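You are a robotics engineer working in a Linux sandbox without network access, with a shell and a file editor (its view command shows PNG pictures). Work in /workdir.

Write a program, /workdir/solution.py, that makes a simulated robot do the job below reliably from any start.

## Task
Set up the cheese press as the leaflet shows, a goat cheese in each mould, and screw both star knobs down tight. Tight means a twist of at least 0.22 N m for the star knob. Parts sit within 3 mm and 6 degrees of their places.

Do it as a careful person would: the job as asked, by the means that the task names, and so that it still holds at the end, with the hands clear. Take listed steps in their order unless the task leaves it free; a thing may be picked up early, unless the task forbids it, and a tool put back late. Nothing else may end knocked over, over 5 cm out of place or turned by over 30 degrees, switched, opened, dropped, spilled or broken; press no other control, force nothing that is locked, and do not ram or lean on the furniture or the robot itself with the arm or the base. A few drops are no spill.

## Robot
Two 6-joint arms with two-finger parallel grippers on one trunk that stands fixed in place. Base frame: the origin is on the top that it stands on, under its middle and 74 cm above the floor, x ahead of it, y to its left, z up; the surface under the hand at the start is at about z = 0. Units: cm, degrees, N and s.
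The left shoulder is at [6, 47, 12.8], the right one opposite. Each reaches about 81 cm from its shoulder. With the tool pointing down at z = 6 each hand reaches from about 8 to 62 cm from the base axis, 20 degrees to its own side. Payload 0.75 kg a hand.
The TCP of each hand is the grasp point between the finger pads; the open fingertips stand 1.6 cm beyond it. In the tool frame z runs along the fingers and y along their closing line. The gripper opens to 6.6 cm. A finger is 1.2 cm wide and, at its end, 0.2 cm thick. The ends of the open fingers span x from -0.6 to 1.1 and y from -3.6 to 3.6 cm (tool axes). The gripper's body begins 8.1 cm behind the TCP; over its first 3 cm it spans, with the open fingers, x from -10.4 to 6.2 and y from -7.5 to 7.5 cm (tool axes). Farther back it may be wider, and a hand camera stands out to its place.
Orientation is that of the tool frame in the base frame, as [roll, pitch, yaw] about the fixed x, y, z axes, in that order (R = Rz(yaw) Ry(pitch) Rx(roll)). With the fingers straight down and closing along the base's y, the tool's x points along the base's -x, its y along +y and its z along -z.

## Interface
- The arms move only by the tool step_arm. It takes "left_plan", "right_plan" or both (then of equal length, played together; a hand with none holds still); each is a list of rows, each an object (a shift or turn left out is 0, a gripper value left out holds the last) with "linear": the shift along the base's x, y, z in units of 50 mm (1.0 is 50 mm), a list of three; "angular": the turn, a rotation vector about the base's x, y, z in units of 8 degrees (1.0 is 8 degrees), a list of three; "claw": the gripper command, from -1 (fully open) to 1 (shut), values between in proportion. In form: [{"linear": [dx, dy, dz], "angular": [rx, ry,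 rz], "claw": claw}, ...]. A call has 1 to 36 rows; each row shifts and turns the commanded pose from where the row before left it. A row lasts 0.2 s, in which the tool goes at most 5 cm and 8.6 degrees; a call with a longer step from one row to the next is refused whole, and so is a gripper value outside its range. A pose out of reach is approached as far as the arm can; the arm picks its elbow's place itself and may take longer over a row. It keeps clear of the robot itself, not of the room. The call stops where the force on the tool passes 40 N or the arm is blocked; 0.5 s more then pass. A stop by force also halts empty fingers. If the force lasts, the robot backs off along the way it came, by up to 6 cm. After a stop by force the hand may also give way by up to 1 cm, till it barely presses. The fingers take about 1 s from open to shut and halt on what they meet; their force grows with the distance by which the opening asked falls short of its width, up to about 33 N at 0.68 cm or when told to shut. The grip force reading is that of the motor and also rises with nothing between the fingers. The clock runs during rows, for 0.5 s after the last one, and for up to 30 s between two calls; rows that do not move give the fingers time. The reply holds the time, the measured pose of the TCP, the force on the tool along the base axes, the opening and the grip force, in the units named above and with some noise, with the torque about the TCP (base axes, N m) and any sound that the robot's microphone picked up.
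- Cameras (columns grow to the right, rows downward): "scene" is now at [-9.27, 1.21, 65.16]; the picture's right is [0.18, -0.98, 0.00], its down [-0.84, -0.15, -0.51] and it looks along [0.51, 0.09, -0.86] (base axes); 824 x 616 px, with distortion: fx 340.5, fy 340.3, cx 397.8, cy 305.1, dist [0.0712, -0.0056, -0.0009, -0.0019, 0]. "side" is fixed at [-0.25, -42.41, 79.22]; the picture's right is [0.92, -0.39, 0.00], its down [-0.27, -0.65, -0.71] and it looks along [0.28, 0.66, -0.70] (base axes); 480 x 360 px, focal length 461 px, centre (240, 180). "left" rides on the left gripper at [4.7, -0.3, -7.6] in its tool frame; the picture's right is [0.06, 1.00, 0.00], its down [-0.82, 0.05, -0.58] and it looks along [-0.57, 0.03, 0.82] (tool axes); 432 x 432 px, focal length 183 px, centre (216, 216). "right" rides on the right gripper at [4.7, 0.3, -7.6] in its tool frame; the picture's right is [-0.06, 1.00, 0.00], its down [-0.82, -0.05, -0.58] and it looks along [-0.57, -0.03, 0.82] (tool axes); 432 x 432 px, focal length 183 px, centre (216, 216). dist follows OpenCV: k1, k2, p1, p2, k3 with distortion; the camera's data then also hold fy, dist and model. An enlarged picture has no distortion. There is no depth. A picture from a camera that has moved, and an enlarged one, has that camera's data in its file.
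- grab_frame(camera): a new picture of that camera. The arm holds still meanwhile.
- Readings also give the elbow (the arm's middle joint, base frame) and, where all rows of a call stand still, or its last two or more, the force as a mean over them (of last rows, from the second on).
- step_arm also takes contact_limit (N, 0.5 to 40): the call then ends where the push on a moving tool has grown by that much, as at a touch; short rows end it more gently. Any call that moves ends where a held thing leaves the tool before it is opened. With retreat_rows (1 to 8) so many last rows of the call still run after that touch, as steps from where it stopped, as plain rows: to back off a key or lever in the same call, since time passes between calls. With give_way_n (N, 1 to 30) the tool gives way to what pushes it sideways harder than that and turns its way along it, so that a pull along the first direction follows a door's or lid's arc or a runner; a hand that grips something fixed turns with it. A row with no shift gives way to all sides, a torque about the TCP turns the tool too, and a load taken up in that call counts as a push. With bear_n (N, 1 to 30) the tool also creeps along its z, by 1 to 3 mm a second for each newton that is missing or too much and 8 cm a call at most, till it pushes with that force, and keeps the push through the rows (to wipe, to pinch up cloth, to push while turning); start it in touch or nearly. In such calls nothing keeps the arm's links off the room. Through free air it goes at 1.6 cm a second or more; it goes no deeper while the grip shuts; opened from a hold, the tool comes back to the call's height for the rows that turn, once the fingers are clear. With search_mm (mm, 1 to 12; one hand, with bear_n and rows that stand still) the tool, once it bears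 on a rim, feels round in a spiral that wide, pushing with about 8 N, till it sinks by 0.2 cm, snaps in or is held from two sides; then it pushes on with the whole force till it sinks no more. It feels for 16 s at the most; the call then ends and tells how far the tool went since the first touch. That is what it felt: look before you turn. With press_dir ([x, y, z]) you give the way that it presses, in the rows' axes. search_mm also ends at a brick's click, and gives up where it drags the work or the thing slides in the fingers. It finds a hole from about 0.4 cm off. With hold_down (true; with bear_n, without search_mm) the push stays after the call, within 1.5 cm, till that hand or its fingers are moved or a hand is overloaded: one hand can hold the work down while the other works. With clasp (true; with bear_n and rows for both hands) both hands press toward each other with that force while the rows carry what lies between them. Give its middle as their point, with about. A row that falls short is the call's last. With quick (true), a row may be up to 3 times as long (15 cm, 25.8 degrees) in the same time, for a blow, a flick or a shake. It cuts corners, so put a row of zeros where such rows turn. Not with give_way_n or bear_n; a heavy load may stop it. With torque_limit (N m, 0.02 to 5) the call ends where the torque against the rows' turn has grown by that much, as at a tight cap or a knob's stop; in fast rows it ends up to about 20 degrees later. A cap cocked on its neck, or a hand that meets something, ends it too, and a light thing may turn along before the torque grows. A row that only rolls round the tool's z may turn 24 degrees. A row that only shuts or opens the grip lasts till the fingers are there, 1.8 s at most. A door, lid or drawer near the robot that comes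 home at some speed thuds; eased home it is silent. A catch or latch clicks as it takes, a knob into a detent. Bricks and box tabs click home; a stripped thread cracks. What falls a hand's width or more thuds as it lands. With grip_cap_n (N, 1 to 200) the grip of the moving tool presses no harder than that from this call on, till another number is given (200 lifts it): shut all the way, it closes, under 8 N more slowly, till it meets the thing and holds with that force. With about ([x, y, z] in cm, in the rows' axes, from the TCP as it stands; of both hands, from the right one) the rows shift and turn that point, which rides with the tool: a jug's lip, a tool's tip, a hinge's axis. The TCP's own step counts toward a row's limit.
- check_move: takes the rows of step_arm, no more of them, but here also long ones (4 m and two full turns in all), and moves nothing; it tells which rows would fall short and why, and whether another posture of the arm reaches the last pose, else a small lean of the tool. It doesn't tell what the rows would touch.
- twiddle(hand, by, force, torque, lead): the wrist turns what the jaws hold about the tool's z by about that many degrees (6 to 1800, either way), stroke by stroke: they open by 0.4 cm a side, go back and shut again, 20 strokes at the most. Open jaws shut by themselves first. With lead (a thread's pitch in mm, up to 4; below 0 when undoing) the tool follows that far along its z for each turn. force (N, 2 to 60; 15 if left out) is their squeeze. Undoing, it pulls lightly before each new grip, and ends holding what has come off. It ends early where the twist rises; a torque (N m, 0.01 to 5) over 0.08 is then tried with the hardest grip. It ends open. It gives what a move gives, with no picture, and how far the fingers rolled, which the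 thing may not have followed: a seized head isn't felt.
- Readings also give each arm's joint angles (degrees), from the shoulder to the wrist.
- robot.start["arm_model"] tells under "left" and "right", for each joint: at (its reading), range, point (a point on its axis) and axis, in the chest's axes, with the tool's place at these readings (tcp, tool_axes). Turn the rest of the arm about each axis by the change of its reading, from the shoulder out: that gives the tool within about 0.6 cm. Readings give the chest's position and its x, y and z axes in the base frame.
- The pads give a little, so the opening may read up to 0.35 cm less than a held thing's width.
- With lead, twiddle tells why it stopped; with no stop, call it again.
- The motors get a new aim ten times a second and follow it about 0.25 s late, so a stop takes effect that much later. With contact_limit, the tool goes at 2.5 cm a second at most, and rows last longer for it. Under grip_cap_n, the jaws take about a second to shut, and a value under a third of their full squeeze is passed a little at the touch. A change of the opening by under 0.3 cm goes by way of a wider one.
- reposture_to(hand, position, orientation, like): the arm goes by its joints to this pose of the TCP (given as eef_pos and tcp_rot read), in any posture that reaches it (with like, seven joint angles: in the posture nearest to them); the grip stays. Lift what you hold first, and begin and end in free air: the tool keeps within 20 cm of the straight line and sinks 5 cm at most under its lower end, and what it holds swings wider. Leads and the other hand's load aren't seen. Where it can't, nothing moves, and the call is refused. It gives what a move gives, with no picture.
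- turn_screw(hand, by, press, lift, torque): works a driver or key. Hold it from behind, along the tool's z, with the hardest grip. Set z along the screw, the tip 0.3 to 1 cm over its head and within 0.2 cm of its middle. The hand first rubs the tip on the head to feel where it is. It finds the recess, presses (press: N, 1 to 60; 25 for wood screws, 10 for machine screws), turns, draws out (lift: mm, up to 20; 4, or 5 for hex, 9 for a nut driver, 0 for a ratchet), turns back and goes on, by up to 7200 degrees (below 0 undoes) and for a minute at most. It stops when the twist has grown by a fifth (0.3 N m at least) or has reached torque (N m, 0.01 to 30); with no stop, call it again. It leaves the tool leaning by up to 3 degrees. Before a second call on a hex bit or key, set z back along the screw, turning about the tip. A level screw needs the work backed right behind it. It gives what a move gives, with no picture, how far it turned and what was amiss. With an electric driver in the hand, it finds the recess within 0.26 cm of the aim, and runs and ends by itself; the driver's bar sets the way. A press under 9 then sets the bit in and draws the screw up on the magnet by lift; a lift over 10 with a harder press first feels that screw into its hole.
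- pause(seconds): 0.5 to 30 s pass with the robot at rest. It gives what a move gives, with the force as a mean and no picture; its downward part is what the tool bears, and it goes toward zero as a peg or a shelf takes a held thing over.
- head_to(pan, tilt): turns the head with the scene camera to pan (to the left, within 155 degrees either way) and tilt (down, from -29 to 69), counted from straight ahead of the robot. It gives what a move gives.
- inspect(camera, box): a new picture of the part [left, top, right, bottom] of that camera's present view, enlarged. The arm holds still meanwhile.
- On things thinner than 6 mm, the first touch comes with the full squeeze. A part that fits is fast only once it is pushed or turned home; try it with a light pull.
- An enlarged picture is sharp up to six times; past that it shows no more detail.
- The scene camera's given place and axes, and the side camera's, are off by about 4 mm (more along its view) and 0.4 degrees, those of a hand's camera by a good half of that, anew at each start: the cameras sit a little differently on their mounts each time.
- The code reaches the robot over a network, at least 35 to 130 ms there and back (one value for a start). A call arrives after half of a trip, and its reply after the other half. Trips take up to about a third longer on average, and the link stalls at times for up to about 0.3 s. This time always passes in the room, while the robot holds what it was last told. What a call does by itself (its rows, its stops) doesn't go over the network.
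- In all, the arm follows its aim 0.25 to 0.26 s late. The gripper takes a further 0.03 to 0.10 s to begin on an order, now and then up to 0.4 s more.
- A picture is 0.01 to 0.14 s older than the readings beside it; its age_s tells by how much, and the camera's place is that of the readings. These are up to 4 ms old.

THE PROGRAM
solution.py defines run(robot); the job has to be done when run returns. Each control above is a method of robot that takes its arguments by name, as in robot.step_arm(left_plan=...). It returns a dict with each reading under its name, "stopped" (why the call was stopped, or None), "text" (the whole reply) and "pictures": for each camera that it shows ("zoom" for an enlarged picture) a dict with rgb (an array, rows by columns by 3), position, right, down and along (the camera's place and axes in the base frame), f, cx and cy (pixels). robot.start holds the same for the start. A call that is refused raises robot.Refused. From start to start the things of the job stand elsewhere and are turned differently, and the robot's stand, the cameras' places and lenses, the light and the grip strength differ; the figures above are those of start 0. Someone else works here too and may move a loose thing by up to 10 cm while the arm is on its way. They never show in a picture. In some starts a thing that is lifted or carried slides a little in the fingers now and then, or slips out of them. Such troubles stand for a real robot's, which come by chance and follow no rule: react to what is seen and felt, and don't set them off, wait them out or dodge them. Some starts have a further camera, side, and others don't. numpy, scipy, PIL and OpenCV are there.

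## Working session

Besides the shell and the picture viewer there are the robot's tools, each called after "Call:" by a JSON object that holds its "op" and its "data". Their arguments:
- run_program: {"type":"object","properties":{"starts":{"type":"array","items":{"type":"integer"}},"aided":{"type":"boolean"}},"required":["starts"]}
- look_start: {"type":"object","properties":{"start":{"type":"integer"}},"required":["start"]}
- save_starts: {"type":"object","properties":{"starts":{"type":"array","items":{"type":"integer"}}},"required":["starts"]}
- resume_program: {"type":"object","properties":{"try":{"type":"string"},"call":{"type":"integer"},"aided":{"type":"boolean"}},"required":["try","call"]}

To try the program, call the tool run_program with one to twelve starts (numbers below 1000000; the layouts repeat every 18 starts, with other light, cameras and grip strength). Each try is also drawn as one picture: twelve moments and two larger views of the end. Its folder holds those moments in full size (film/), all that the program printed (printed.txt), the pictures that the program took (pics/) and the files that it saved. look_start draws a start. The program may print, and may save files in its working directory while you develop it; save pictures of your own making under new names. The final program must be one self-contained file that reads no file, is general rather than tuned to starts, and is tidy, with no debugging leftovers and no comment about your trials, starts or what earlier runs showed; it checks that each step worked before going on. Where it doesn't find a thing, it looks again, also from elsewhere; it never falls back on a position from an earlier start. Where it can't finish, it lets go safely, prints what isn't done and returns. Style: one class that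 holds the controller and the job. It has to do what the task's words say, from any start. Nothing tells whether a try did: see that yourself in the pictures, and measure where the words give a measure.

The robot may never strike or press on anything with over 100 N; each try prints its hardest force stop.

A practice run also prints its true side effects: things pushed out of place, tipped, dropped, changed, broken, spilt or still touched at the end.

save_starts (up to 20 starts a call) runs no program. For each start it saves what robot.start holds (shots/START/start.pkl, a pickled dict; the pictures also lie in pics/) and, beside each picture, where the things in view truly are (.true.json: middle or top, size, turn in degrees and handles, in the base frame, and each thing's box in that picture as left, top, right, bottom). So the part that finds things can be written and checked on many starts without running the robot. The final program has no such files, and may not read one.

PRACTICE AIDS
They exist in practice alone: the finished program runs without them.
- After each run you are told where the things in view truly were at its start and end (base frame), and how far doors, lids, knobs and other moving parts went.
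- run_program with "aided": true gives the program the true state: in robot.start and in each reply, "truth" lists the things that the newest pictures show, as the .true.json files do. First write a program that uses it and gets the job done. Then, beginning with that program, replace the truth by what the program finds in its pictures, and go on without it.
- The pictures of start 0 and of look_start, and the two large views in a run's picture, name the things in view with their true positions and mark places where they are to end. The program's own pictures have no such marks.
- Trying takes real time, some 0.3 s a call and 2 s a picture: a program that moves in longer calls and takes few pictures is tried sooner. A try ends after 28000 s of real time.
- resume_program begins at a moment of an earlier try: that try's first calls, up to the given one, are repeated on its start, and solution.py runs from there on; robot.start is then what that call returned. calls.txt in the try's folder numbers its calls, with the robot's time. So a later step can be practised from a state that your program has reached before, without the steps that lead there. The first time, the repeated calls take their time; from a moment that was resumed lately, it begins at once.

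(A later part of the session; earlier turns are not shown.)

```bash
cd /workdir && wc -l src/*.py && cat src/c_job.py
```

```text
  248 src/a2_find.py
  438 src/a_vision.py
  254 src/b_arm.py
  919 src/c_job.py
  105 src/z_dev.py
 1964 total


# ---------------------------------------------------------------- the job

WANTED = dict(base=1, plate=1, bar=1, board=1, mould=3, cheese=3, follower=3, spring=2, knob=2, collar=4)
PARK = {'left': (30, 49, 28), 'right': (32, -40, 28)}
OVERVIEWS = {'left': [(28, 26, 25), (24, 36, 24), (34, 22, 24)], 'right': [(27, -10, 25), (22, -16, 25), (32, -16, 24)]}
HEAD_POSES = [(12, 56), (2, 61), (22, 51)]
MIDDLE_AIMS = [(30, 31, 3), (30, -3, 3)]
OUTER_AIMS = [(8, 20, 0), (8, -16, 0), (32, -30, 0), (50, 45, 0), (50, -15, 0)]
SEARCH_PLACES = [(32, -6, 4), (32, 12, 4), (22, 26, 4), (11, 10, 4), (14, -14, 4), (42, 28, 4), (30, 42, 4), (40, -18, 4)]
# Offsets along and across the press, and turns, with which a part is offered to its slot.
OFFERS = [(0, 0, 0), (0, 0, 0), (0, 0.13, 0), (0, -0.13, 0), (0.13, 0, 0.4), (-0.13, 0, -0.4)]
SWEEP, PITCH, TIGHT = 165, 0.125, 0.32
PATIENCE = 14


class Mishap(Exception):
    """A step didn't go as planned."""


def new_slot(kind, on, T, mouth=0.0, drop=0.1):
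    """A place for a part, on another one or on the table. It is entered at the height mouth, and let go at drop."""
    return Record(kind=kind, on=on, T=T, mouth=mouth, drop=drop, part=None, turns=0.0, stops=0)


def new_slots():
    """The leaflet's steps in their order."""
    base = new_slot('base', None, pose())
    plate = new_slot('plate', base, pose((0, 0, 2.4)), 0.6)
    moulds = [new_slot('mould', plate, pose((k * POCKET_X, 0, 0.42)), 0.68) for k in (1, 0, -1)]
    slots = [base, plate] + moulds
    slots += [new_slot('cheese', mould, pose((0, 0, 0.4)), 5.2) for mould in moulds]
    slots += [new_slot('follower', mould, pose((0, 0, 4.2)), 1.4, 0.2) for mould in moulds]
    z = 11.0
    for kind, thickness in (('bar', 1.6), ('collar', 0.8), ('spring', 3.6), ('collar', 0.8)):
        slots += [new_slot(kind, base, pose((k * ROD_X, 0, z)), ROD_TOP - z) for k in ((0,) if kind == 'bar' else (1, -1))]
        z += thickness
    return slots + [new_slot('knob', base, pose((k * ROD_X, 0, ROD_TOP)), 0, -0.25) for k in (1, -1)]


def seat_of(slot):
    return slot.on.part.T @ slot.T if slot.on else slot.T


def drop_for(slot, grip):
    """How far over its seat a part is let go: the fingertips stay clear of the seat, and of a mould's rim."""
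    return max(slot.drop, 0.2 - fingertips(grip, slot.kind)[:, 2].min() + slot.mouth * (slot.kind == 'cheese'))


def rise_for(part, grip):
    """How far above its grip the hand is when the fingertips are just clear of the part."""
    points = part_points(part.kind)
    return put(part.T, points[np.abs(points[:, 0]) < 5])[:, 2].max() + 0.7 - fingertips(part.T @ grip, part.kind)[:, 2].min()


class CheesePress:
    """Moves the arms, keeps track of the parts and builds the press."""

    def __init__(self, robot):
        self.robot = robot
        self.arms = [new_arm(name, robot.start['arm_model'][name], robot.start['chest position']) for name in PARK]
        self.slots = new_slots()
        self.parts = []
        self.fixtures = [new_part('turret', pose((*arm.shoulder[:2], 0))) for arm in self.arms] + [new_part('trunk', pose())]
        self.head = self.head_doubt = None
        self.failures = []
        self.note(robot.start)

    # ------------------------------------------------------------ what is where

    def standing(self):
        return [p for p in self.parts if p.state != 'held']

    def obstacles(self, but=None):
        return [p for p in self.standing() + self.fixtures if p is not but]

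    def press_parts(self):
        return [p for p in self.parts if p.state in ('anchor', 'set')]

    def missing(self):
        return {kind: n - sum(p.kind == kind for p in self.parts) for kind, n in WANTED.items()}

    def glimpsed(self, kind):
        """The stray parts of a kind that no hand has looked at closely."""
        return [p for p in self.parts if p.kind == kind and p.state == 'stray' and not p.checked]

    def forget(self, part):
        self.parts = [p for p in self.parts if p is not part]

    def open_slots(self):
        """The empty slots of the leaflet's present step."""
        for _, step in itertools.groupby(self.slots, lambda slot: slot.kind):
            empty = [slot for slot in step if not slot.part]
            if empty:
                return empty
        return []

    def left_to_do(self):
        return ([f'a {slot.kind} is not in its place' for slot in self.slots if not slot.part]
                + ['a knob is not tight' for slot in self.slots[-2:] if slot.stops < 2])

    # ------------------------------------------------------------ moving

    def note(self, reply):
        """Takes over the readings of a reply."""
        for arm in self.arms:
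            tool = pose(reply[arm.name + '_eef_pos'])
            tool[:3, :3] = Rotation.from_euler('xyz', reply[arm.name + '_tcp_rot'], degrees=True).as_matrix()
            rough = np.array(reply[arm.name + '_joint angles'])[JOINTS]
            fine = joints_for(arm, tool, rough, as_read=True)
            arm.q = rough if fine is None else fine
            arm.opening, arm.twist = reply[arm.name + '_opening'], abs(reply[arm.name + '_torque'][2])
            if arm.held and arm.opening < GRIPS[arm.held.kind][0] - 0.8:
                self.forget(arm.held)
                arm.held = None
            if arm.held:
                arm.held.T = true_pose(arm) @ inv(arm.grip)
        return reply

    def step(self, arm, rows, **options):
        """Plays rows; tells whether they ran to their end. Only a limit on the torque may stop them."""
        held = arm.held
        stopped = self.note(self.robot.step_arm(**{arm.name + '_plan': rows}, **options))['stopped']
        if stopped:
            arm.lead = play_of(arm, arm.q)[1]
        if held and not arm.held:
            raise Mishap(f'the {held.kind} has slipped out of the fingers')
        if stopped and not ('torque_limit' in options and 'torque' in stopped):
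            raise Mishap(f'the {arm.name} arm was stopped: {stopped}')
        return not stopped

    def play(self, arm, path):
        """Leads the arm through these joint readings; the commands allow for the joints' friction and sag.

        It gives by how much the joints stay behind beyond their friction.
        """
        half, sag = play_of(arm, arm.q)
        q, lead = arm.q, arm.lead
        last, rows = chain(arm, q + lead - sag)[0], []
        for target in path:
            half, sag = play_of(arm, target)
            q, lead = target, np.clip(np.clip(lead, -half, half) + (target - q) * half / 0.04, -half, half)
            aim = chain(arm, q + lead - sag)[0]
            way = gap(last, aim)
            n = int(max(norm(way[:3]) / 3.5, norm(way[3:]) / 8)) + 1
            rows += [{'linear': (way[:3] / 5 / n).tolist(), 'angular': (way[3:] / 8 / n).tolist()}] * n
            last = aim
        q0, lead0 = arm.q, arm.lead  # DBG
        for k in range(0, len(rows), 36):
            self.step(arm, rows[k:k + 36])
        self.record(arm, q0, lead0, q, lead, len(rows), False)  # DBG
        lead = q + lead - arm.q
        arm.lead = np.clip(lead, -half, half)
        return lead - arm.lead

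    def line(self, arm, goal):
        """The joint readings along the straight way to a pose, as far as the arm reaches."""
        start, path = true_pose(arm), [arm.q]
        way = gap(start, goal)
        n = int(max(norm(way[:3]) / 1.2, norm(way[3:]) / 6)) + 1
        for k in range(1, n + 1):
            q = joints_for(arm, moved(start, way * k / n), path[-1])
            if q is None:
                break
            path.append(q)
        return path[1:] or path

    def steer(self, arm, goal, within=0.15):
        """Goes straight to a pose, and corrects till the fingers, or what they hold, are that near their places."""
        points = np.array([(0, y * arm.opening / 2, TIP) for y in (-1, 1)])
        if arm.held:
            points = put(inv(arm.grip), rims(SHAPES[arm.held.kind][0]))
        for k in range(9):
            now = true_pose(arm)
            miss = max(np.linalg.norm((put(goal, points) - put(now, points)) * (1, 1, 0.5), axis=1).max(),
                       0.07 * norm(gap(now, goal)[3:]))
            if miss < within * (1 + 0.15 * k) or k == 8:
                break
            self.play(arm, self.line(arm, goal))
        self.log('    steer', k, 'miss %.2f' % miss)  # DBG
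        if miss > within + 0.4:
            raise Mishap(f'the {arm.name} hand does not get to its place')

    def lower(self, arm, goal, pace):
        """Lowers the hand in short steps to a pose, and eases off where something holds it up. It gives the height left."""
        left = true_pose(arm)[2, 3] - goal[2, 3]
        for z in np.linspace(left, 0, int(abs(left) / pace) + 2)[1:]:
            behind = 0
            for _ in range(2):
                behind += self.play(arm, self.line(arm, shifted(goal, (0, 0, z))))
                left = true_pose(arm)[2, 3] - goal[2, 3]
                self.log('      lower %.2f' % z, gap(shifted(goal, (0, 0, z)), true_pose(arm)), self.robot.last[arm.name + '_contact_force'])  # DBG
                if not 0.15 < left - z < 0.4:
                    break
            if left - z > 0.15:
                arm.lead += behind
                self.play(arm, [arm.q])
                break
        return left

    def rise(self, arm, by):
        self.play(arm, self.line(arm, shifted(true_pose(arm), (0, 0, by))))

    def route(self, arm, start, end):
        """Joint readings that lead from start to end over all that lies between; None if the arm can't rise so far."""
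        bulk = hand_points(arm.opening)
        if arm.held:
            bulk = np.vstack([bulk, put(inv(arm.grip), part_points(arm.held.kind))])
        postures = np.linspace(start, end, int((np.abs(end - start) / (3, 3, 3, 6, 6, 7)).max()) + 3)
        tools = [true_pose(arm, q) for q in postures]
        points = np.array([np.vstack([put(T, bulk), forearm(arm, q)]) for T, q in zip(tools, postures)])
        need = np.pad(lifts(points, self.obstacles(), 1.5), 1)
        heights = arch(np.max([need[:-2], need[1:-1], need[2:]], 0))
        up, down = (np.linspace(0, h, int(h / 1.5) + 2)[1:] if h else [] for h in heights[[0, -1]])
        stops = [(0, h) for h in up] + list(enumerate(heights)) + [(-1, heights[-1] - h) for h in [0, *down]]
        path = []
        for k, h in stops:
            path.append(joints_for(arm, shifted(tools[k], (0, 0, h)), postures[k]) if h else postures[k])
            if path[-1] is None:
                return None
        return path

    def travel(self, arm, goal):
        """Takes the hand through free air to a pose."""
        end = posture_at(arm, goal)
        if end is None:
            raise Mishap(f'the {arm.name} arm is at the end of its reach')
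        path = self.route(arm, arm.q, end)
        ends = [(true_pose(arm), arm.q), (goal, end)]
        for far, angle, (T, q) in itertools.product((7, 14), range(0, 360, 45), ends):
            if path:
                break
            via = joints_for(arm, shifted(T, put(pose(turn=(0, 0, angle)), (far, 0, 0))), q)
            legs = via is not None and (self.route(arm, arm.q, via), self.route(arm, via, end))
            path = legs and all(legs) and legs[0] + legs[1]
            self.log('    via', far, angle, bool(path))  # DBG
        if not path:
            raise Mishap(f'no way is free for the {arm.name} arm')
        self.play(arm, path)

    def park(self, arm):
        if norm(true_pose(arm)[:3, 3] - PARK[arm.name]) > 4:
            self.travel(arm, facing_down(PARK[arm.name], 0))

    def ready(self, arm):
        """Gets the other arm out of this one's way, and has this one learn its errors if it hasn't yet."""
        for other in self.arms:
            if other is not arm:
                self.park(other)
        if not arm.calibrated:
            self.calibrate(arm)

    def set_gape(self, arm, opening):
        arm.shut = False
        self.step(arm, [{'claw': 1 - 2 * min(opening / OPEN, 1)}])

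    def grab(self, arm, kind, force):
        """Shuts the fingers; tells whether they have met a thing as wide as this kind."""
        arm.shut = True
        self.step(arm, [{'claw': 1}] + [{}] * 3, grip_cap_n=force)
        self.log('  gripped', kind, arm.opening, self.robot.last[arm.name + '_finger_force'])  # DBG
        return -0.6 < arm.opening - GRIPS[kind][0] < 0.25

    # ------------------------------------------------------------ seeing with the head

    def picture(self, camera, middle, size):
        box = [round(float(m + side * s / 2)) for side in (-1, 1) for m, s in zip(middle, size)]
        return new_view(self.robot.inspect(camera=camera, box=box)['pictures']['zoom'])

    def head_views(self, aims, zoom=2.9):
        """Enlarged pictures around these places, without what the arms and the leaflet cover."""
        size = np.array(self.head.free.shape[::-1])
        half = size / zoom / 2
        views = [self.picture('scene', np.clip(project(self.head, aim), half, size - half), 2 * half) for aim in aims]
        for view in views:
            view.T = self.head.T
            cover(view, clouds_of(self.fixtures))
            for arm in self.arms:
                mask_arm(view, arm)
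        return views

    def find_press(self):
        """Finds the leaflet, the base and the parts, and corrects the pose of the head's camera by them."""
        for arm in self.arms:
            self.park(arm)
        for pan, tilt in HEAD_POSES:
            self.note(self.robot.head_to(pan=pan, tilt=tilt))
            self.head = new_view(self.robot.grab_frame(camera='scene')['pictures']['scene'])
            views = self.head_views(MIDDLE_AIMS)
            sheet = find_leaflet(views)
            leaflet = new_part('leaflet', upright(sheet.T, sheet.T[:3, 3]))
            for view in views if sheet.score > 0.5 else ():
                cover(view, clouds_of([leaflet]))
            parts = find_parts(views, WANTED, [], 0.45)
            base = next((p for p in parts if p.kind == 'base'), None)
            if base:
                break
        else:
            raise Mishap('the base is not to be seen')
        foot = project(views[0], leaflet.T[:3, 3])
        for reaches in ((7, 5, 4), (3, 2)):
            fit(views, [(p, on_table(p.kind, 0.5)) for p in parts], parts, spread((0, 0, 0.6), (0.4, 0.4, 0)), reaches)
        self.head.T, self.head_doubt = views[0].T, spread(0.3, 0.25)
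        leaflet.T[:3, 3] = on_level(views[0], foot, 0)
        if sheet.score <= 0.5:
            leaflet.T[0, 3] = max(put(p.T, part_points(p.kind))[:, 0].max() for p in parts) + 1.3
        base.T = pose(base.T[:3, 3], (0, 0, wrap(yaw_of(base.T) + 90, 180) - 90))
        base.state, self.slots[0].part, self.parts = 'anchor', base, parts
        self.fixtures.append(leaflet)
        self.log('leaflet', leaflet.T[:2, 3], round(sheet.score, 2))  # DBG
< truncated lines 319-633 >
...), part)
                    if cost + more < best.cost:
                        best = Record(cost=cost + more, arm=arm, slot=slot, part=part, facing=facing, grip=grip)
        return best

    def free_spots(self, kind):
        """Slots on the bare table: first those with much room and near to both arms."""
        length, width = SHAPES[kind][0].half or (0, SHAPES[kind][0].r)
        turns = [pose(turn=(0, 0, yaw)) for yaw in range(0, 180, 30 if length else 180)]
        spine = np.outer(np.linspace(-length, length, int(length) + 1), (1, 0, 0))
        places = TABLE[::6, ::6].reshape(-1, 3)
        points = places[:, None, None] + np.array([put(T, spine) for T in turns])
        room = np.min([beside(p, points)[0].min((0, 3)) for p in self.obstacles()], 0) - width
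        far = np.max([np.linalg.norm((places - arm.shoulder)[:, :2], axis=1) for arm in self.arms], 0)
        remote = 0.3 * np.maximum(far - 53, 0) + np.maximum(15 - np.linalg.norm(places, axis=1), 0)
        costs = np.maximum(5 - room, 0) + 99 * (room < 1.2) + remote[:, None]
        for _ in range(10):
            k, turn = np.unravel_index(costs.argmin(), costs.shape)
            if costs[k, turn] < 99:
                yield new_slot(kind, None, shifted(turns[turn], places[k]), 0, 0.03)
            costs[np.linalg.norm(places - places[k], axis=1) < 4] = 99

    def plan(self, slot):
        """The next move toward filling a slot: straight there, or to a free spot from where the way is easier."""
        for state in ('held', 'stray', 'loose'):
            parts = [p for p in self.parts if p.kind == slot.kind and p.state == state]
            if parts:
                break
        best = self.choose(parts, slot)
        handicap = 2 if state == 'loose' and slot.kind not in LONG else 8
        for spot in self.free_spots(slot.kind) if best.cost > handicap + 3 else ():
            way = self.choose(parts, spot)
            if way.cost + handicap < best.cost:
                way.cost = max(way.cost, self.choose([new_part(slot.kind, spot.T)], slot).cost) + handicap
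                best = min(best, way, key=lambda way: way.cost)
            if best.cost < handicap + 3:
                break
        if best.cost == np.inf:
            for part in parts:
                part.checked = False
            raise Mishap(f'no {slot.kind} can be brought to its place')
        self.log('plan', slot.kind, state, best.arm.name, 'cost %.1f' % best.cost, *([best.facing[:2, 3], 'yaw %.0f' % yaw_of(best.facing), best.grip[:3, 2]] if state != 'held' else []), '' if best.slot.on else best.slot.T[:2, 3])  # DBG
        return best

    # ------------------------------------------------------------ handling

    def pick(self, arm, part, grip):
        kind, rise, expected = part.kind, rise_for(part, grip), middle_of(part)
        self.failures.append(part.T @ grip)
        self.travel(arm, shifted(part.T @ grip, (0, 0, rise + 3)))
        self.set_gape(arm, gape_for(kind))
        for z, aim in ((rise + 3, None), (rise, expected)):
            self.steer(arm, shifted(part.T @ grip, (0, 0, z)), 0.7 if aim is None else 0.2)
            self.look(arm, part, aim)
            if part.score < (0.7 if kind in LONG and part.state == 'loose' else 0.5) or norm(middle_of(part) - expected) > 0.9:
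                part.state, part.checked = 'stray', False
                self.failures.pop()
                raise Mishap(f'the {kind} is not where it was')
        part.T = shifted(part.T, (0, 0, max(-lowest(part), 0)))
        self.steer(arm, shifted(part.T @ grip, (0, 0, rise)), 0.08)
        if self.lower(arm, part.T @ grip, 0.6) > 0.3:
            raise Mishap(f'the fingers did not get down beside the {kind}')
        self.steer(arm, part.T @ grip, 0.1)
        off = put(inv(part.T @ grip), true_pose(arm)[:3, 3])
        if not self.grab(arm, kind, SQUEEZE[kind]):
            raise Mishap(f'the fingers did not close on the {kind}')
        self.failures.pop()
        arm.held, arm.grip, part.state = part, grip @ pose(off * (1, 0, 1)), 'held'
        self.rise(arm, 2.5)
        self.look_in_hand(arm, middle_of(part))

    def sink(self, arm, goal, pace):
        """Lowers the held part to a pose. It gives the height that its foot has left, also where it gave in the fingers."""
        self.lower(arm, goal @ arm.grip, pace)
        self.look_in_hand(arm, middle_of(arm.held))
        solid = SHAPES[arm.held.kind][0]
        foot = np.c_[solid.rim * (1, bool(solid.r)), np.zeros(len(solid.rim))]
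        return (put(arm.held.T, foot) - put(goal, foot))[:, 2].max()

    def put_down(self, arm, slot):
        """Brings the held part over the slot and lowers it in."""
        kind, grip = slot.kind, arm.grip
        cost, facing = self.stance_at(arm, slot, grip)
        if cost == np.inf:
            raise Mishap(f'there is no room to set the {kind} down')
        turn = inv(seat_of(slot)) @ facing

        def part_at(z, offer=(0, 0, 0)):
            return seat_of(slot) @ pose((*offer[:2], z), (0, 0, offer[2])) @ turn
        self.travel(arm, part_at(slot.mouth + 3.5) @ arm.grip)
        self.look(arm)
        for offer in OFFERS:
            self.steer(arm, part_at(slot.mouth + 3.3) @ arm.grip, 0.2 if kind in LONG else 0.12)
            self.look(arm, aim=None if kind in LONG else put(seat_of(slot), (0, 0, slot.mouth + 1.5)))
            if norm(gap(grip, arm.grip)[3:]) > 7 or (slot.on and kind == 'knob' and askew(arm.grip)):
                raise Mishap(f'the {kind} has turned in the fingers')
            if slot.on and kind in LONG:
                self.look_from_head(arm)
                self.steer(arm, part_at(slot.mouth + 0.7) @ arm.grip, 0.15)
                self.look_from_head(arm)
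            elif slot.on and share_found(self.press_parts()) < 0.35:
                raise Mishap('the press is not where it was')
            self.steer(arm, part_at(slot.mouth + 0.35, offer) @ arm.grip, 0.05)
            if slot.on and kind == 'knob':
                left = self.lower(arm, part_at(slot.drop) @ arm.grip, 0.25)
                self.log('  knob on the rod, left %.2f' % left)  # DBG
                return
            z, pace = slot.mouth - 0.8, 0.25
            while True:
                end = drop_for(slot, arm.grip)
                left = self.sink(arm, part_at(max(z, end), offer), pace)
                self.log('  sunk' if left <= 0.33 else '  BLOCKED', kind, offer, 'z %.1f left %.2f' % (max(z, end), left))  # DBG
                if left > 0.33 or z <= end:
                    break
                z, pace = z - 2.4, 0.6
            if left <= 0.33 or not slot.on or max(z, end) + left < min(slot.mouth - 0.5, end + 0.9):
                return
            self.rise(arm, slot.mouth + 1.5 - max(z, end))
        raise Mishap(f'the {kind} did not go into its place')

    def release(self, arm, slot):
        """Lets go of the held part in a slot, and checks that it sits there."""
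        part, seat = arm.held, seat_of(slot)
        arm.held, part.state, part.checked = None, 'stray', False
        self.set_gape(arm, gape_for(part.kind))
        part.T = upright(part.T, (*part.T[:2, 3], seat[2, 3]))
        top = seat[2, 3] + max(height(part.kind), slot.mouth)
        self.rise(arm, top + 2.8 - fingertips(true_pose(arm), part.kind)[:, 2].min())
        self.examine(arm, part)
        if part.state == 'stray':
            raise Mishap(f'the {part.kind} does not sit in its place')

    def fill(self, slot):
        """Does the next move toward filling the slot."""
        if (self.glimpsed(slot.kind) or self.missing()[slot.kind]) and not any(arm.held for arm in self.arms):
            self.seek(slot.kind)
            return
        way = self.plan(slot)
        self.ready(way.arm)
        if not way.arm.held:
            way.part.T = way.facing
            self.pick(way.arm, way.part, way.grip)
            self.trouble(way)  # DBG
        self.put_down(way.arm, way.slot)
        if way.slot.on and slot.kind == 'knob':
            self.start_thread(way.arm, slot)
            return
        self.release(way.arm, way.slot)
        if way.slot.on and slot.kind == 'bar':
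            self.survey()

    # ------------------------------------------------------------ the knobs

    def roll(self, arm, end, pace=23, **options):
        """Rolls the wrist alone toward the end of its clockwise (1) or anticlockwise (-1) sweep; tells whether it went freely."""
        axis = chain(arm, arm.q + arm.lead - play_of(arm, arm.q)[1])[1][5]
        by = -np.sign(axis[2]) * end * SWEEP - arm.q[5]
        n = int(abs(by) / pace) + 1
        before = true_pose(arm)  # DBG
        free = self.step(arm, [{'angular': (axis * by / n / 8).tolist()}] * min(n, 36), **options)
        self.log('    roll', arm.name, 'by %.0f to %.1f' % (by, arm.q[5]), (true_pose(arm) - before)[:3, 3], true_pose(arm)[:3, 2], self.robot.last[arm.name + '_contact_force'], self.robot.last[arm.name + '_torque'], arm.opening)  # DBG
        return free

    def knob_grip(self, arm, knob):
        """The hand's pose on the knob that is nearest to its present one."""
        facing = yaw_of(true_pose(arm) @ inv(grip_of('knob', 0)))
        return pose(knob.T[:3, 3], (0, 0, facing + wrap(yaw_of(knob.T) - facing, 60))) @ grip_of('knob', 0)

    def screw(self, arm, slot, knob, pace):
        """Turns the knob in the fingers by one sweep of the wrist, or till it is tight; tells whether it went freely."""
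        start, yaw = arm.q[5], yaw_of(knob.T)
        free = self.roll(arm, 1, pace, torque_limit=TIGHT)
        angle = abs(arm.q[5] - start)
        slot.turns += angle / 360
        slot.T[2, 3] = ROD_TOP - min(slot.turns, 7) * PITCH
        knob.T = pose((*knob.T[:2, 3], slot.T[2, 3]), (0, 0, yaw - angle))
        return free

    def take_knob(self, arm, slot):
        """Grips a knob on its rod."""
        self.steer(arm, self.knob_grip(arm, slot.part), 0.1)
        if not self.grab(arm, 'knob', 33):
            if arm.opening < 2:
                self.forget(slot.part)
                slot.part, slot.turns, slot.stops, slot.T[2, 3] = None, 0.0, 0, ROD_TOP
            raise Mishap('the fingers did not close on the knob')

    def wind_back(self, arm, knob):
        """Opens the fingers around a knob, rolls back for the next sweep and looks where the knob is."""
        self.set_gape(arm, gape_for('knob'))
        self.roll(arm, -0.8)
        self.look(arm, knob, middle_of(knob))

    def start_thread(self, arm, slot):
        """Turns the knob that rests on its rod till the thread holds it."""
        knob = arm.held
        if not self.screw(arm, slot, knob, 12):
            self.roll(arm, -1)
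            slot.turns, slot.T[2, 3] = 0.0, ROD_TOP
            raise Mishap('the knob does not take the thread')
        knob.T = upright(knob.T, seat_of(slot)[:3, 3])
        arm.held, knob.state, slot.part = None, 'set', knob
        self.wind_back(arm, knob)
        self.take_knob(arm, slot)
        self.screw(arm, slot, knob, 23)
        self.wind_back(arm, knob)
        self.rise(arm, 3)

    def tighten(self):
        """Screws both knobs down by turns. Each hand holds its knob while the other turns, so the press stays put."""
        pairs = list(zip(self.arms, sorted(self.slots[-2:], key=lambda slot: -seat_of(slot)[1, 3])))
        for arm, slot in pairs:
            knob = slot.part
            facing = pose(knob.T[:3, 3], (0, 0, straight_yaw(arm, knob.T[:3, 3]) + 0.8 * SWEEP))
            self.travel(arm, shifted(facing @ grip_of('knob', 0), (0, 0, 3)))
            self.wind_back(arm, knob)
            self.steer(arm, shifted(self.knob_grip(arm, knob), (0, 0, 2)), 0.1)
        while any(slot.stops < 2 for _, slot in pairs):
            self.checkpoint('tighten')  # DBG
            for arm, slot in pairs:
                self.take_knob(arm, slot)
            for arm, slot in pairs:
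                if slot.stops < 2:
                    free = self.screw(arm, slot, slot.part, 3 if slot.stops else 12 if slot.turns > 4.7 else 23)
                    slot.stops = 0 if free or arm.twist < 0.8 * TIGHT else slot.stops + 1
                    self.log('  knob', arm.name, 'turns %.2f' % slot.turns, slot.stops, arm.twist)  # DBG
                    if slot.turns > 12 or not (free or slot.stops):
                        raise Mishap('a knob does not come tight')
            for arm, _ in pairs:
                self.set_gape(arm, gape_for('knob'))
            for arm, slot in pairs:
                if any(slot.stops < 2 for _, slot in pairs):
                    self.wind_back(arm, slot.part)

    # ------------------------------------------------------------ the whole

    def get_clear(self):
        """Lets go of what is gripped but not carried, and lifts the hands straight off their work."""
        self.note(self.robot.pause(seconds=2))
        for arm in self.arms:
            if arm.shut and not arm.held:
                self.set_gape(arm, arm.opening + 1.4)
        for arm in self.arms:
            if norm(true_pose(arm)[:3, 3] - PARK[arm.name]) > 4:
                self.rise(arm, np.clip(ROD_TOP + 5 - true_pose(arm)[2, 3], 3, 7))

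    def advance(self, troubled):
        """Does the next piece of the job; after a mishap, it first takes stock."""
        if troubled:
            self.get_clear()
        if not self.parts:
            self.find_press()
        elif troubled:
            self.survey()
        self.checkpoint((self.open_slots() or [Record(kind='tighten')])[0].kind)  # DBG
        if self.open_slots():
            self.fill(self.open_slots()[0])
        else:
            self.tighten()

    def withdraw(self):
        """Sets down what a hand still holds, and takes both hands clear."""
        self.get_clear()
        for arm in self.arms:
            for spot in self.free_spots(arm.held.kind) if arm.held else ():
                if arm.held and self.stance_at(arm, spot, arm.grip)[0] < np.inf:
                    self.put_down(arm, spot)
                    self.release(arm, spot)
            self.park(arm)

    def attempt(self, action, *arguments):
        """Tells whether an action went through without a mishap."""
        try:
            action(*arguments)
        except (Mishap, self.robot.Refused) as mishap:
            self.log('MISHAP', mishap)  # DBG
            print(f'Trouble: {mishap}.')
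            return False
        return True

    def work(self):
        fewest, idle, fine = np.inf, 0, True
        while self.left_to_do() and idle < PATIENCE:
            fine = self.attempt(self.advance, not fine)
            idle = 0 if len(self.left_to_do()) < fewest else idle + 1
            fewest = min(fewest, len(self.left_to_do()))
        if not any(self.attempt(self.withdraw) for _ in range(3)):
            print('Not done: the hands are not clear.')
        for item in self.left_to_do():
            print(f'Not done: {item}.')


def run(robot):
    CheesePress(robot).work()
```

```bash
cd /workdir && sed -n 315,640p src/c_job.py
```

```text
    def press_views(self, top):
        """Close views of both ends of the press, up to this height."""
        return self.head_views(put(self.slots[0].part.T, [(k * 0.8 * ROD_X, 0, top / 2 + 1) for k in (-1, 1)]), 5)

    def track_press(self, views):
        """Follows the press, which may slide on the table, and refines the pose of the head's camera by it."""
        base, press = self.slots[0].part, self.press_parts()

        def carry(motion):
            for part in press:
                part.T = motion @ part.T
        before, eye = base.T, self.head.T  # DBG
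        motion, match = search(views, press, self.parts, (1.5, 1.5, 0, 0, 0, 6), base.T[:3, 3], 1500, 3)
        if match < 0.3:
            for found in find_parts(views, {'base': 1}, [], 0.45):
                turn = wrap(yaw_of(found.T) - yaw_of(base.T), 180)
                motion = pose(found.T[:3, 3], (0, 0, turn)) @ pose(-base.T[:3, 3])
        carry(motion)
        start = base.T
        doubt = fit(views, [(base, on_table('base', 0.2))], self.parts, self.head_doubt, (6, 4, 3, 2))[0]
        motion, base.T = base.T @ inv(start), start
        self.log('   press', gap(before, motion @ start), gap(eye, views[0].T), round(match, 2), round(base.score, 2))  # DBG
        if base.score < 0.3:
            raise Mishap('the base is not to be seen')
        carry(motion)
        self.head.T, self.head_doubt = views[0].T, doubt + spread(0.01, 0.01)
        self.draw(views, press)  # DBG

    def survey(self):
        """Takes stock with the head's camera: follows the press and the parts, and looks for those that are gone."""
        for arm in self.arms:
            self.park(arm)
        views = self.head_views(MIDDLE_AIMS)
        self.track_press(views)
        for part in [p for p in self.parts if p.state in ('loose', 'stray')]:
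            seen = new_part(part.kind, part.T)
            doubt = on_table(part.kind, 0.3) if part.state == 'loose' else spread(0.1, 1)
            fit(views, [(seen, doubt)], [seen if p is part else p for p in self.parts], reaches=(5, 4, 3, 2))
            if seen.shown > 15 and seen.score < (0.4 if part.kind == 'board' or part.checked else 0.55):
                self.log('   gone', part.kind, part.T[:3, 3], round(seen.score, 2))  # DBG
                self.forget(part)
            elif seen.shown > 15 and part.state == 'loose':
                part.T, part.score = seen.T, seen.score
        self.find_missing(views, GRIPS)
        self.log('survey', {k: n for k, n in self.missing().items() if n}, ' '.join('%s(%.1f,%.1f):%.2f' % (p.kind[:3] + '?' * (p.state == 'stray'), *p.T[:2, 3], p.score) for p in self.parts if p.state != 'set'))  # DBG
        self.draw(views, self.parts)  # DBG

    def find_missing(self, views, kinds, hints=()):
        """Adds the missing parts of these kinds that the views show, standing or lying in any way."""
        self.parts += find_parts(views, {k: n for k, n in self.missing().items() if k in (*kinds, 'board')}, self.standing(), 0.72)
        for kind in kinds:
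            seats = [shifted(seat_of(s), (0, 0, z)) for s in self.open_slots() if s.kind == kind for z in (0, s.mouth)]
            while self.missing()[kind]:
                part, merit = find_stray(views, kind, self.standing(), [*hints, *seats])
                self.log('   stray', kind, round(merit, 2), *([middle_of(part), part.T[:3, 2]] if part else []))  # DBG
                if merit < 0.68:
                    break
                self.parts.append(part)

    def look_from_head(self, arm):
        """Corrects the hand's pose by how the head's camera shows the long part that it holds over the press."""
        part = arm.held
        views = self.press_views(part.T[2, 3])
        self.track_press(views)
        arm.doubt[14:, 14:] += spread(0.12, 0.25)
        expected = expect(arm, inv(arm.grip))
        part.T = expected.T
        part.T = search(views, [part], self.parts, (0.9, 0.9, 0, 0, 0, 2), part.T[:3, 3], 1500, 2)[0] @ part.T
        off = np.r_[np.zeros(6), gap(expected.T, part.T)]
        doubt = fit(views, [(part, expected.doubt)], self.parts, reaches=(7, 5, 3, 2), off=off)[1]
        self.log('   head', gap(expected.T, part.T), round(part.score, 2), round(part.shown))  # DBG
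        self.draw(views, [part])  # DBG
        if part.score > 0.45:
            learn(arm, expected, part.T, doubt)
        part.T = true_pose(arm) @ inv(arm.grip)

    # ------------------------------------------------------------ seeing with a hand

    def hand_views(self, arm, aim=None):
        """The hand camera's whole picture and an enlarged part around the aim, with the tool's frame as their world."""
        views = [self.picture(arm.name, (216, 216), (432, 432))]
        if arm.mount is None:
            arm.mount = inv(chain(arm, arm.q)[0]) @ views[0].T
        views[0].T = arm.mount
        if aim is not None:
            middle = np.clip(project(views[0], put(inv(true_pose(arm)), aim)), 80, 352)
            views.append(self.picture(arm.name, middle, (160, 160)))
            views[1].T = arm.mount
        return views

    def calibrate(self, arm):
        """Learns from the open fingers where the camera sits, and from the parts below where the hand is."""
        self.set_gape(arm, OPEN)
        for place in OVERVIEWS[arm.name]:
            self.travel(arm, facing_down(place, -40 if arm.name == 'left' else 50))
            view, = self.hand_views(arm)
            fingers, trials = new_part('fingers', pose(turn=(90, 0, 0))), []
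            for step in itertools.product((-0.4, 0.4), (-0.3, 0.3), (-0.4, 0.4)):
                view.T = shifted(arm.mount, step)
                view.T = inv(search([view], [fingers], [], (0.45, 0.35, 0.45, 0, 0, 0), np.zeros(3), leads=2)[0]) @ view.T
                fit([view], [(fingers, FIXED)], camera=spread(0.2, 0))
                trials.append((fingers.score, view.T))
            score, mount = max(trials, key=lambda trial: trial[0])
            self.log('mount', arm.name, gap(arm.mount, mount), round(score, 2))  # DBG
            if score > 0.7:
                arm.mount = mount
                self.look(arm)
            if arm.calibrated:
                return
        raise Mishap(f'the {arm.name} camera does not show the fingers and the parts clearly')

    def look_in_hand(self, arm, aim=None):
        """Corrects the held part's place in the fingers. It gives the views, without what the hand and the part cover."""
        views = self.hand_views(arm, aim)
        for view in views:
            mask_hand(view, arm.opening)
        if not arm.held:
            return views
        best = None
        for reach in (None, (0.7, 0, 1.2, 0, 8, 0), (1.4, 0, 1.6, 0, 30, 0)):
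            part = new_part(arm.held.kind, inv(arm.grip))
            if reach:
                part.T = search(views[:1], [part], [part], reach, np.array([PAD_X, 0, 1]), 2000, 4)[0] @ part.T
            fit(views, [(part, spread((0.2, 0.05, 0.2), (0.7, 3, 0.5)))], [part])
            if not best or part.score > best.score + 0.08:
                best = part
            if reach and best.score > 0.6:
                break
        self.log('    in hand', gap(inv(arm.grip), best.T), round(best.score, 2), round(best.shown))  # DBG
        self.draw(views, [best])  # DBG
        if best.score > 0.5:
            arm.grip = inv(best.T)
            arm.held.T = true_pose(arm) @ best.T
        if best.score < 0.6:
            self.step(arm, [{}] * 3)
        for view in views:
            cover(view, clouds_of([new_part(best.kind, inv(arm.grip))]))
        return views

    def place_camera(self, view, expected, marks, wide):
        """Fits the view's camera to the parts that it shows; gives the share of the outlines found, and the pose."""
        view.T, others = expected.T, self.standing()
        reach = (0, 0, 0, 8, 8, 8) if wide else (0.9, 0.9, 0.6, 0, 0, 0)
        view.T = inv(search([view], marks, others, reach, view.T[:3, 3], 4000 if wide else 800, 3)[0]) @ view.T
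        fit([view], [(p, FIXED) for p in marks], others, expected.doubt, (7, 5, 4, 3)[not wide:], gap(expected.T, view.T))
        return share_found(marks), view.T

    def look(self, arm, focus=None, aim=None):
        """Looks with the hand's camera: corrects the hand's pose, the held part's and those of the parts near by."""
        views = self.look_in_hand(arm, aim)
        expected, others = expect(arm, arm.mount), self.standing()
        view, marks = views[0], []
        view.T = expected.T
        for part in others:
            part.score = part.shown = 0.0
            near = norm(part.T[:3, 3] - view.T[:3, 3]) < 22 + 12 * np.abs(SHAPES[part.kind][0].rim).max()
            if part is not focus and part.state != 'stray' and near and len(outline(view, part, others).P) > 5:
                marks.append(part)
        firm = marks + [focus] * bool(focus and focus.state != 'stray')
        trials = [self.place_camera(view, expected, firm, not arm.calibrated)]
        if trials[0][0] < 0.45 and len(firm) > 2:
            trials.append(self.place_camera(view, expected, firm, arm.calibrated))
        camera = max(trials, key=lambda trial: trial[0])[1]
        for view in views:
            view.T = camera
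        before = [(p, p.T) for p in marks + [focus] * bool(focus)]
        doubts = [(p, on_table(p.kind, {'loose': 0.12, 'set': 0.03, 'anchor': 0}[p.state])) for p in marks]
        if focus and focus.state == 'stray':
            fit_freely(views, focus, others, 0.5)
            doubts.append((focus, spread(0.2, 2)))
        elif focus:
            settle_on(views[:1], focus, others, 1.0 if focus.state == 'loose' else 0.2, 4)
            doubts.append((focus, on_table(focus.kind, 0.3)))
        doubt = fit(views, doubts, others, expected.doubt, (4, 3, 2), gap(expected.T, camera))[0]
        trusted = share_found(firm) > (0.3 if arm.calibrated else 0.5) or bool(focus and focus.score > 0.7)
        self.log('   look' if trusted else '   NOLOOK', arm.name, gap(expected.T @ inv(arm.mount), views[0].T @ inv(arm.mount)), [round(t[0], 2) for t in trials], *[gap(T, p.T) for p, T in before if p is focus], ' '.join('%s%s:%.2f' % ('*' * (p is focus), p.kind[:3], p.score) for p, _ in before[::-1] if p.shown > 10))  # DBG
        self.draw(views, [p for p, _ in before])  # DBG
        for part, T in before:
            if not trusted or part.score < 0.45 or (part is not focus and norm((T - camera)[:2, 3]) > 16):
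                part.T = T
        if trusted:
            learn(arm, expected, views[0].T, doubt)
            arm.calibrated = True
        if arm.held:
            arm.held.T = true_pose(arm) @ inv(arm.grip)
        return views

    def hover(self, place):
        """Takes the hand that has the easiest way there over a place, and gives its arm; None if neither gets there."""
        ways = []
        for arm, turn, lean in itertools.product(self.arms, range(-90, 91, 30), (0, 20, 35)):
            x, y, _ = place - arm.shoulder
            tool = facing_down(place, np.degrees(np.arctan2(y, x)) + turn) @ pose(turn=(0, -lean, 0)) @ pose((0, 0, -7))
            rise = lifts(put(tool, hand_points(OPEN))[None], self.obstacles(), 1.5)[0]
            tool = shifted(tool, (0, 0, rise))
            ways.append((strain(arm, tool, 2) + rise / 3 + (lean / 20) ** 2, arm, tool))
        for cost, arm, tool in sorted(ways, key=lambda way: way[0]):
            if cost < 99 and posture_at(arm, tool) is not None:
                self.ready(arm)
                self.set_gape(arm, OPEN)
                self.travel(arm, tool)
                return arm
        return None

    def examine(self, arm, part):
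        """Tells from a close look whether a stray part sits in an open slot, stands on the table or lies otherwise."""
        views = self.look(arm, part, put(part.T, (0, 0, 0.7 * height(part.kind))))
        if part.kind in REVERSIBLE and part.T[2, 2] < 0:
            part.T = overturned(part)
        others = [p for p in self.standing() if p is not part]
        marks = [(p, FIXED) for p in others if p.shown and p.score > 0.5]
        ground = new_part(part.kind, upright(part.T, part.T[:3, 3]))
        stand(ground, others)
        places = [(slot, seat_of(slot)) for slot in self.open_slots() if slot.kind == part.kind and part.kind != 'knob']
        for slot, seat in places + [(None, ground.T)]:
            if norm((part.T - seat)[:3, 3] * (1, 1, 0.6)) > 1.5 or tilt_of(part.T) > 30:
                continue
            trials = [new_part(part.kind, T) for T in (seat, upright(part.T, (*part.T[:2, 3], seat[2, 3])))]
            for trial in trials:
                fit([Record(**vars(view)) for view in views], [(trial, on_table(part.kind, 0.15))] + marks,
                    others + [trial], spread(0.2, 0.3), (5, 4, 3, 2))
            trial = max(trials, key=lambda p: p.score)
            share = 0.7 if not slot else 0.5 if slot.mouth > 0.7 else 0.85
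            self.log('  examine', part.kind, bool(slot), 'free %.2f dz %.2f tilt %.1f' % (part.score, part.T[2, 3] - seat[2, 3], tilt_of(part.T)), 'seated %.2f' % trial.score, (trial.T - seat)[:2, 3])  # DBG
            if trial.score > share * max(part.score, 0.6) and norm((trial.T - seat)[:2, 3]) < 0.6:
                part.T, part.state = trial.T, 'set' if slot else 'loose'
                if slot:
                    slot.part = part
                return
        if part.score < 0.45:
            self.forget(part)
            raise Mishap(f'the {part.kind} is not where it was expected')
        part.checked = True

    def seek_at(self, kind, place, hint=None):
        """Looks from above a place, with a hand, for missing parts of a kind; the hint is what the head saw there."""
        arm = self.hover(place)
        self.forget(hint)
        if arm:
            views = self.look(arm)
            cover(views[0], clouds_of(self.fixtures))
            self.find_missing(views, [kind], [hint.T] if hint else [])

    def seek(self, kind):
        """Looks for a part that is missing or was only glimpsed: where that was, in the open slots, and all around."""
        for hint in self.glimpsed(kind):
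            self.seek_at(kind, middle_of(hint), hint)
        for slot in self.open_slots():
            if self.missing()[kind]:
                self.seek_at(kind, put(seat_of(slot), (0, 0, height(kind))))
        if self.missing()[kind]:
            for arm in self.arms:
                self.park(arm)
            self.find_missing(self.head_views(OUTER_AIMS), [kind])
        for place in np.array(SEARCH_PLACES, float):
            if self.missing()[kind]:
                self.seek_at(kind, place)
        for part in self.glimpsed(kind):
            arm = self.hover(middle_of(part))
            if arm:
                self.examine(arm, part)
        if self.missing()[kind] or self.glimpsed(kind):
            raise Mishap(f'a {kind} is not to be found')

    # ------------------------------------------------------------ choosing a way

    def stance(self, arm, kind, T, grip, rises, but=None):
        """The cost and the pose of the best way to face a part at T with this grip; the hand must also reach above it."""
        level = 0 if kind in SYMMETRY else np.degrees(np.arctan2(T[2, 1], T[2, 0]))
        facings = [T @ pose(turn=(0, 0, level + a)) for a in range(0, 360, SYMMETRY.get(kind, 15))]
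        facings = [F for F in facings if tilt_of(F @ grip) > 130 and abs((F @ grip)[2, 1]) < 0.45]
        tools = [F @ grip for F in facings]
        costs = np.array([strain(arm, tool, rises[-1]) + (max(148 - tilt_of(tool), 0) / 9) ** 2 for tool in tools])
        near = [p for p in self.obstacles(but) if beside(p, T[:3, 3])[0].min() < 24]
        if (costs < 99).any():
            hand = hand_points(gape_for(kind))
            points = np.array([put(tool, hand) for tool in tools]) + (0, 0, rises[0])
            room = clearances(points, near)
            costs += (np.maximum(2 - room, 0) ** 2).sum(0) + 99 * (room.min(0) < 0.28) + 99 * (points[..., 2].min(1) < 0)
            for failed in self.failures:
                costs += [3 * (norm(gap(failed, tool) / (3, 3, 3, 6, 6, 6)) < 1) for tool in tools]
        for k in np.argsort(costs):
            if costs[k] < 99:
                postures = [posture_at(arm, shifted(tools[k], (0, 0, z))) for z in rises]
                if all(q is not None for q in postures) and not lifts(forearm(arm, postures[0])[None], near, 0.3)[0]:
                    return costs[k], facings[k]
        return np.inf, T

    def stance_at(self, arm, slot, grip):
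        """The cost and the pose of the best way to set a part that is held with this grip into the slot."""
        seat, kind = seat_of(slot), slot.kind
        tip = np.eye(4) if slot.on else tipped(kind, grip)
        mould = slot.on.part if slot.on and kind == 'cheese' else None
        cost, facing = self.stance(arm, kind, seat, tip @ grip, (drop_for(slot, grip), slot.mouth + 3.5), mould)
        if slot.on and kind == 'knob':
            return np.inf if askew(grip) else cost, pose(seat[:3, 3], (0, 0, straight_yaw(arm, seat[:3, 3]) + SWEEP))
        return cost, facing @ tip

    def choose(self, parts, slot):
        """The easiest way to bring one of the parts to the slot."""
        best = Record(cost=np.inf)
        for arm in self.arms:
            if arm.held is parts[0]:
                return Record(cost=self.stance_at(arm, slot, arm.grip)[0], arm=arm, slot=slot)
        poses = [(p, p.T) for p in parts] + [(p, overturned(p)) for p in parts if p.kind in REVERSIBLE and tilt_of(p.T) > 60]
        grips = grips_for(slot.kind, not slot.on, any(tilt_of(p.T) > 15 for p in parts))
        for arm, (cost, grip) in itertools.product(self.arms, grips):
            if cost < best.cost:
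                cost += self.stance_at(arm, slot, grip)[0]
            for part, T in poses:
                if cost < best.cost:
                    more, facing = self.stance(arm, part.kind, T, grip, (0, height(part.kind) / 2 + 4), part)
                    if cost + more < best.cost:
                        best = Record(cost=cost + more, arm=arm, slot=slot, part=part, facing=facing, grip=grip)
        return best

    def free_spots(self, kind):
        """Slots on the bare table: first those with much room and near to both arms."""
        length, width = SHAPES[kind][0].half or (0, SHAPES[kind][0].r)
        turns = [pose(turn=(0, 0, yaw)) for yaw in range(0, 180, 30 if length else 180)]
        spine = np.outer(np.linspace(-length, length, int(length) + 1), (1, 0, 0))
        places = TABLE[::6, ::6].reshape(-1, 3)
        points = places[:, None, None] + np.array([put(T, spine) for T in turns])
        room = np.min([beside(p, points)[0].min((0, 3)) for p in self.obstacles()], 0) - width
        far = np.max([np.linalg.norm((places - arm.shoulder)[:, :2], axis=1) for arm in self.arms], 0)
        remote = 0.3 * np.maximum(far - 53, 0) + np.maximum(15 - np.linalg.norm(places, axis=1), 0)
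```

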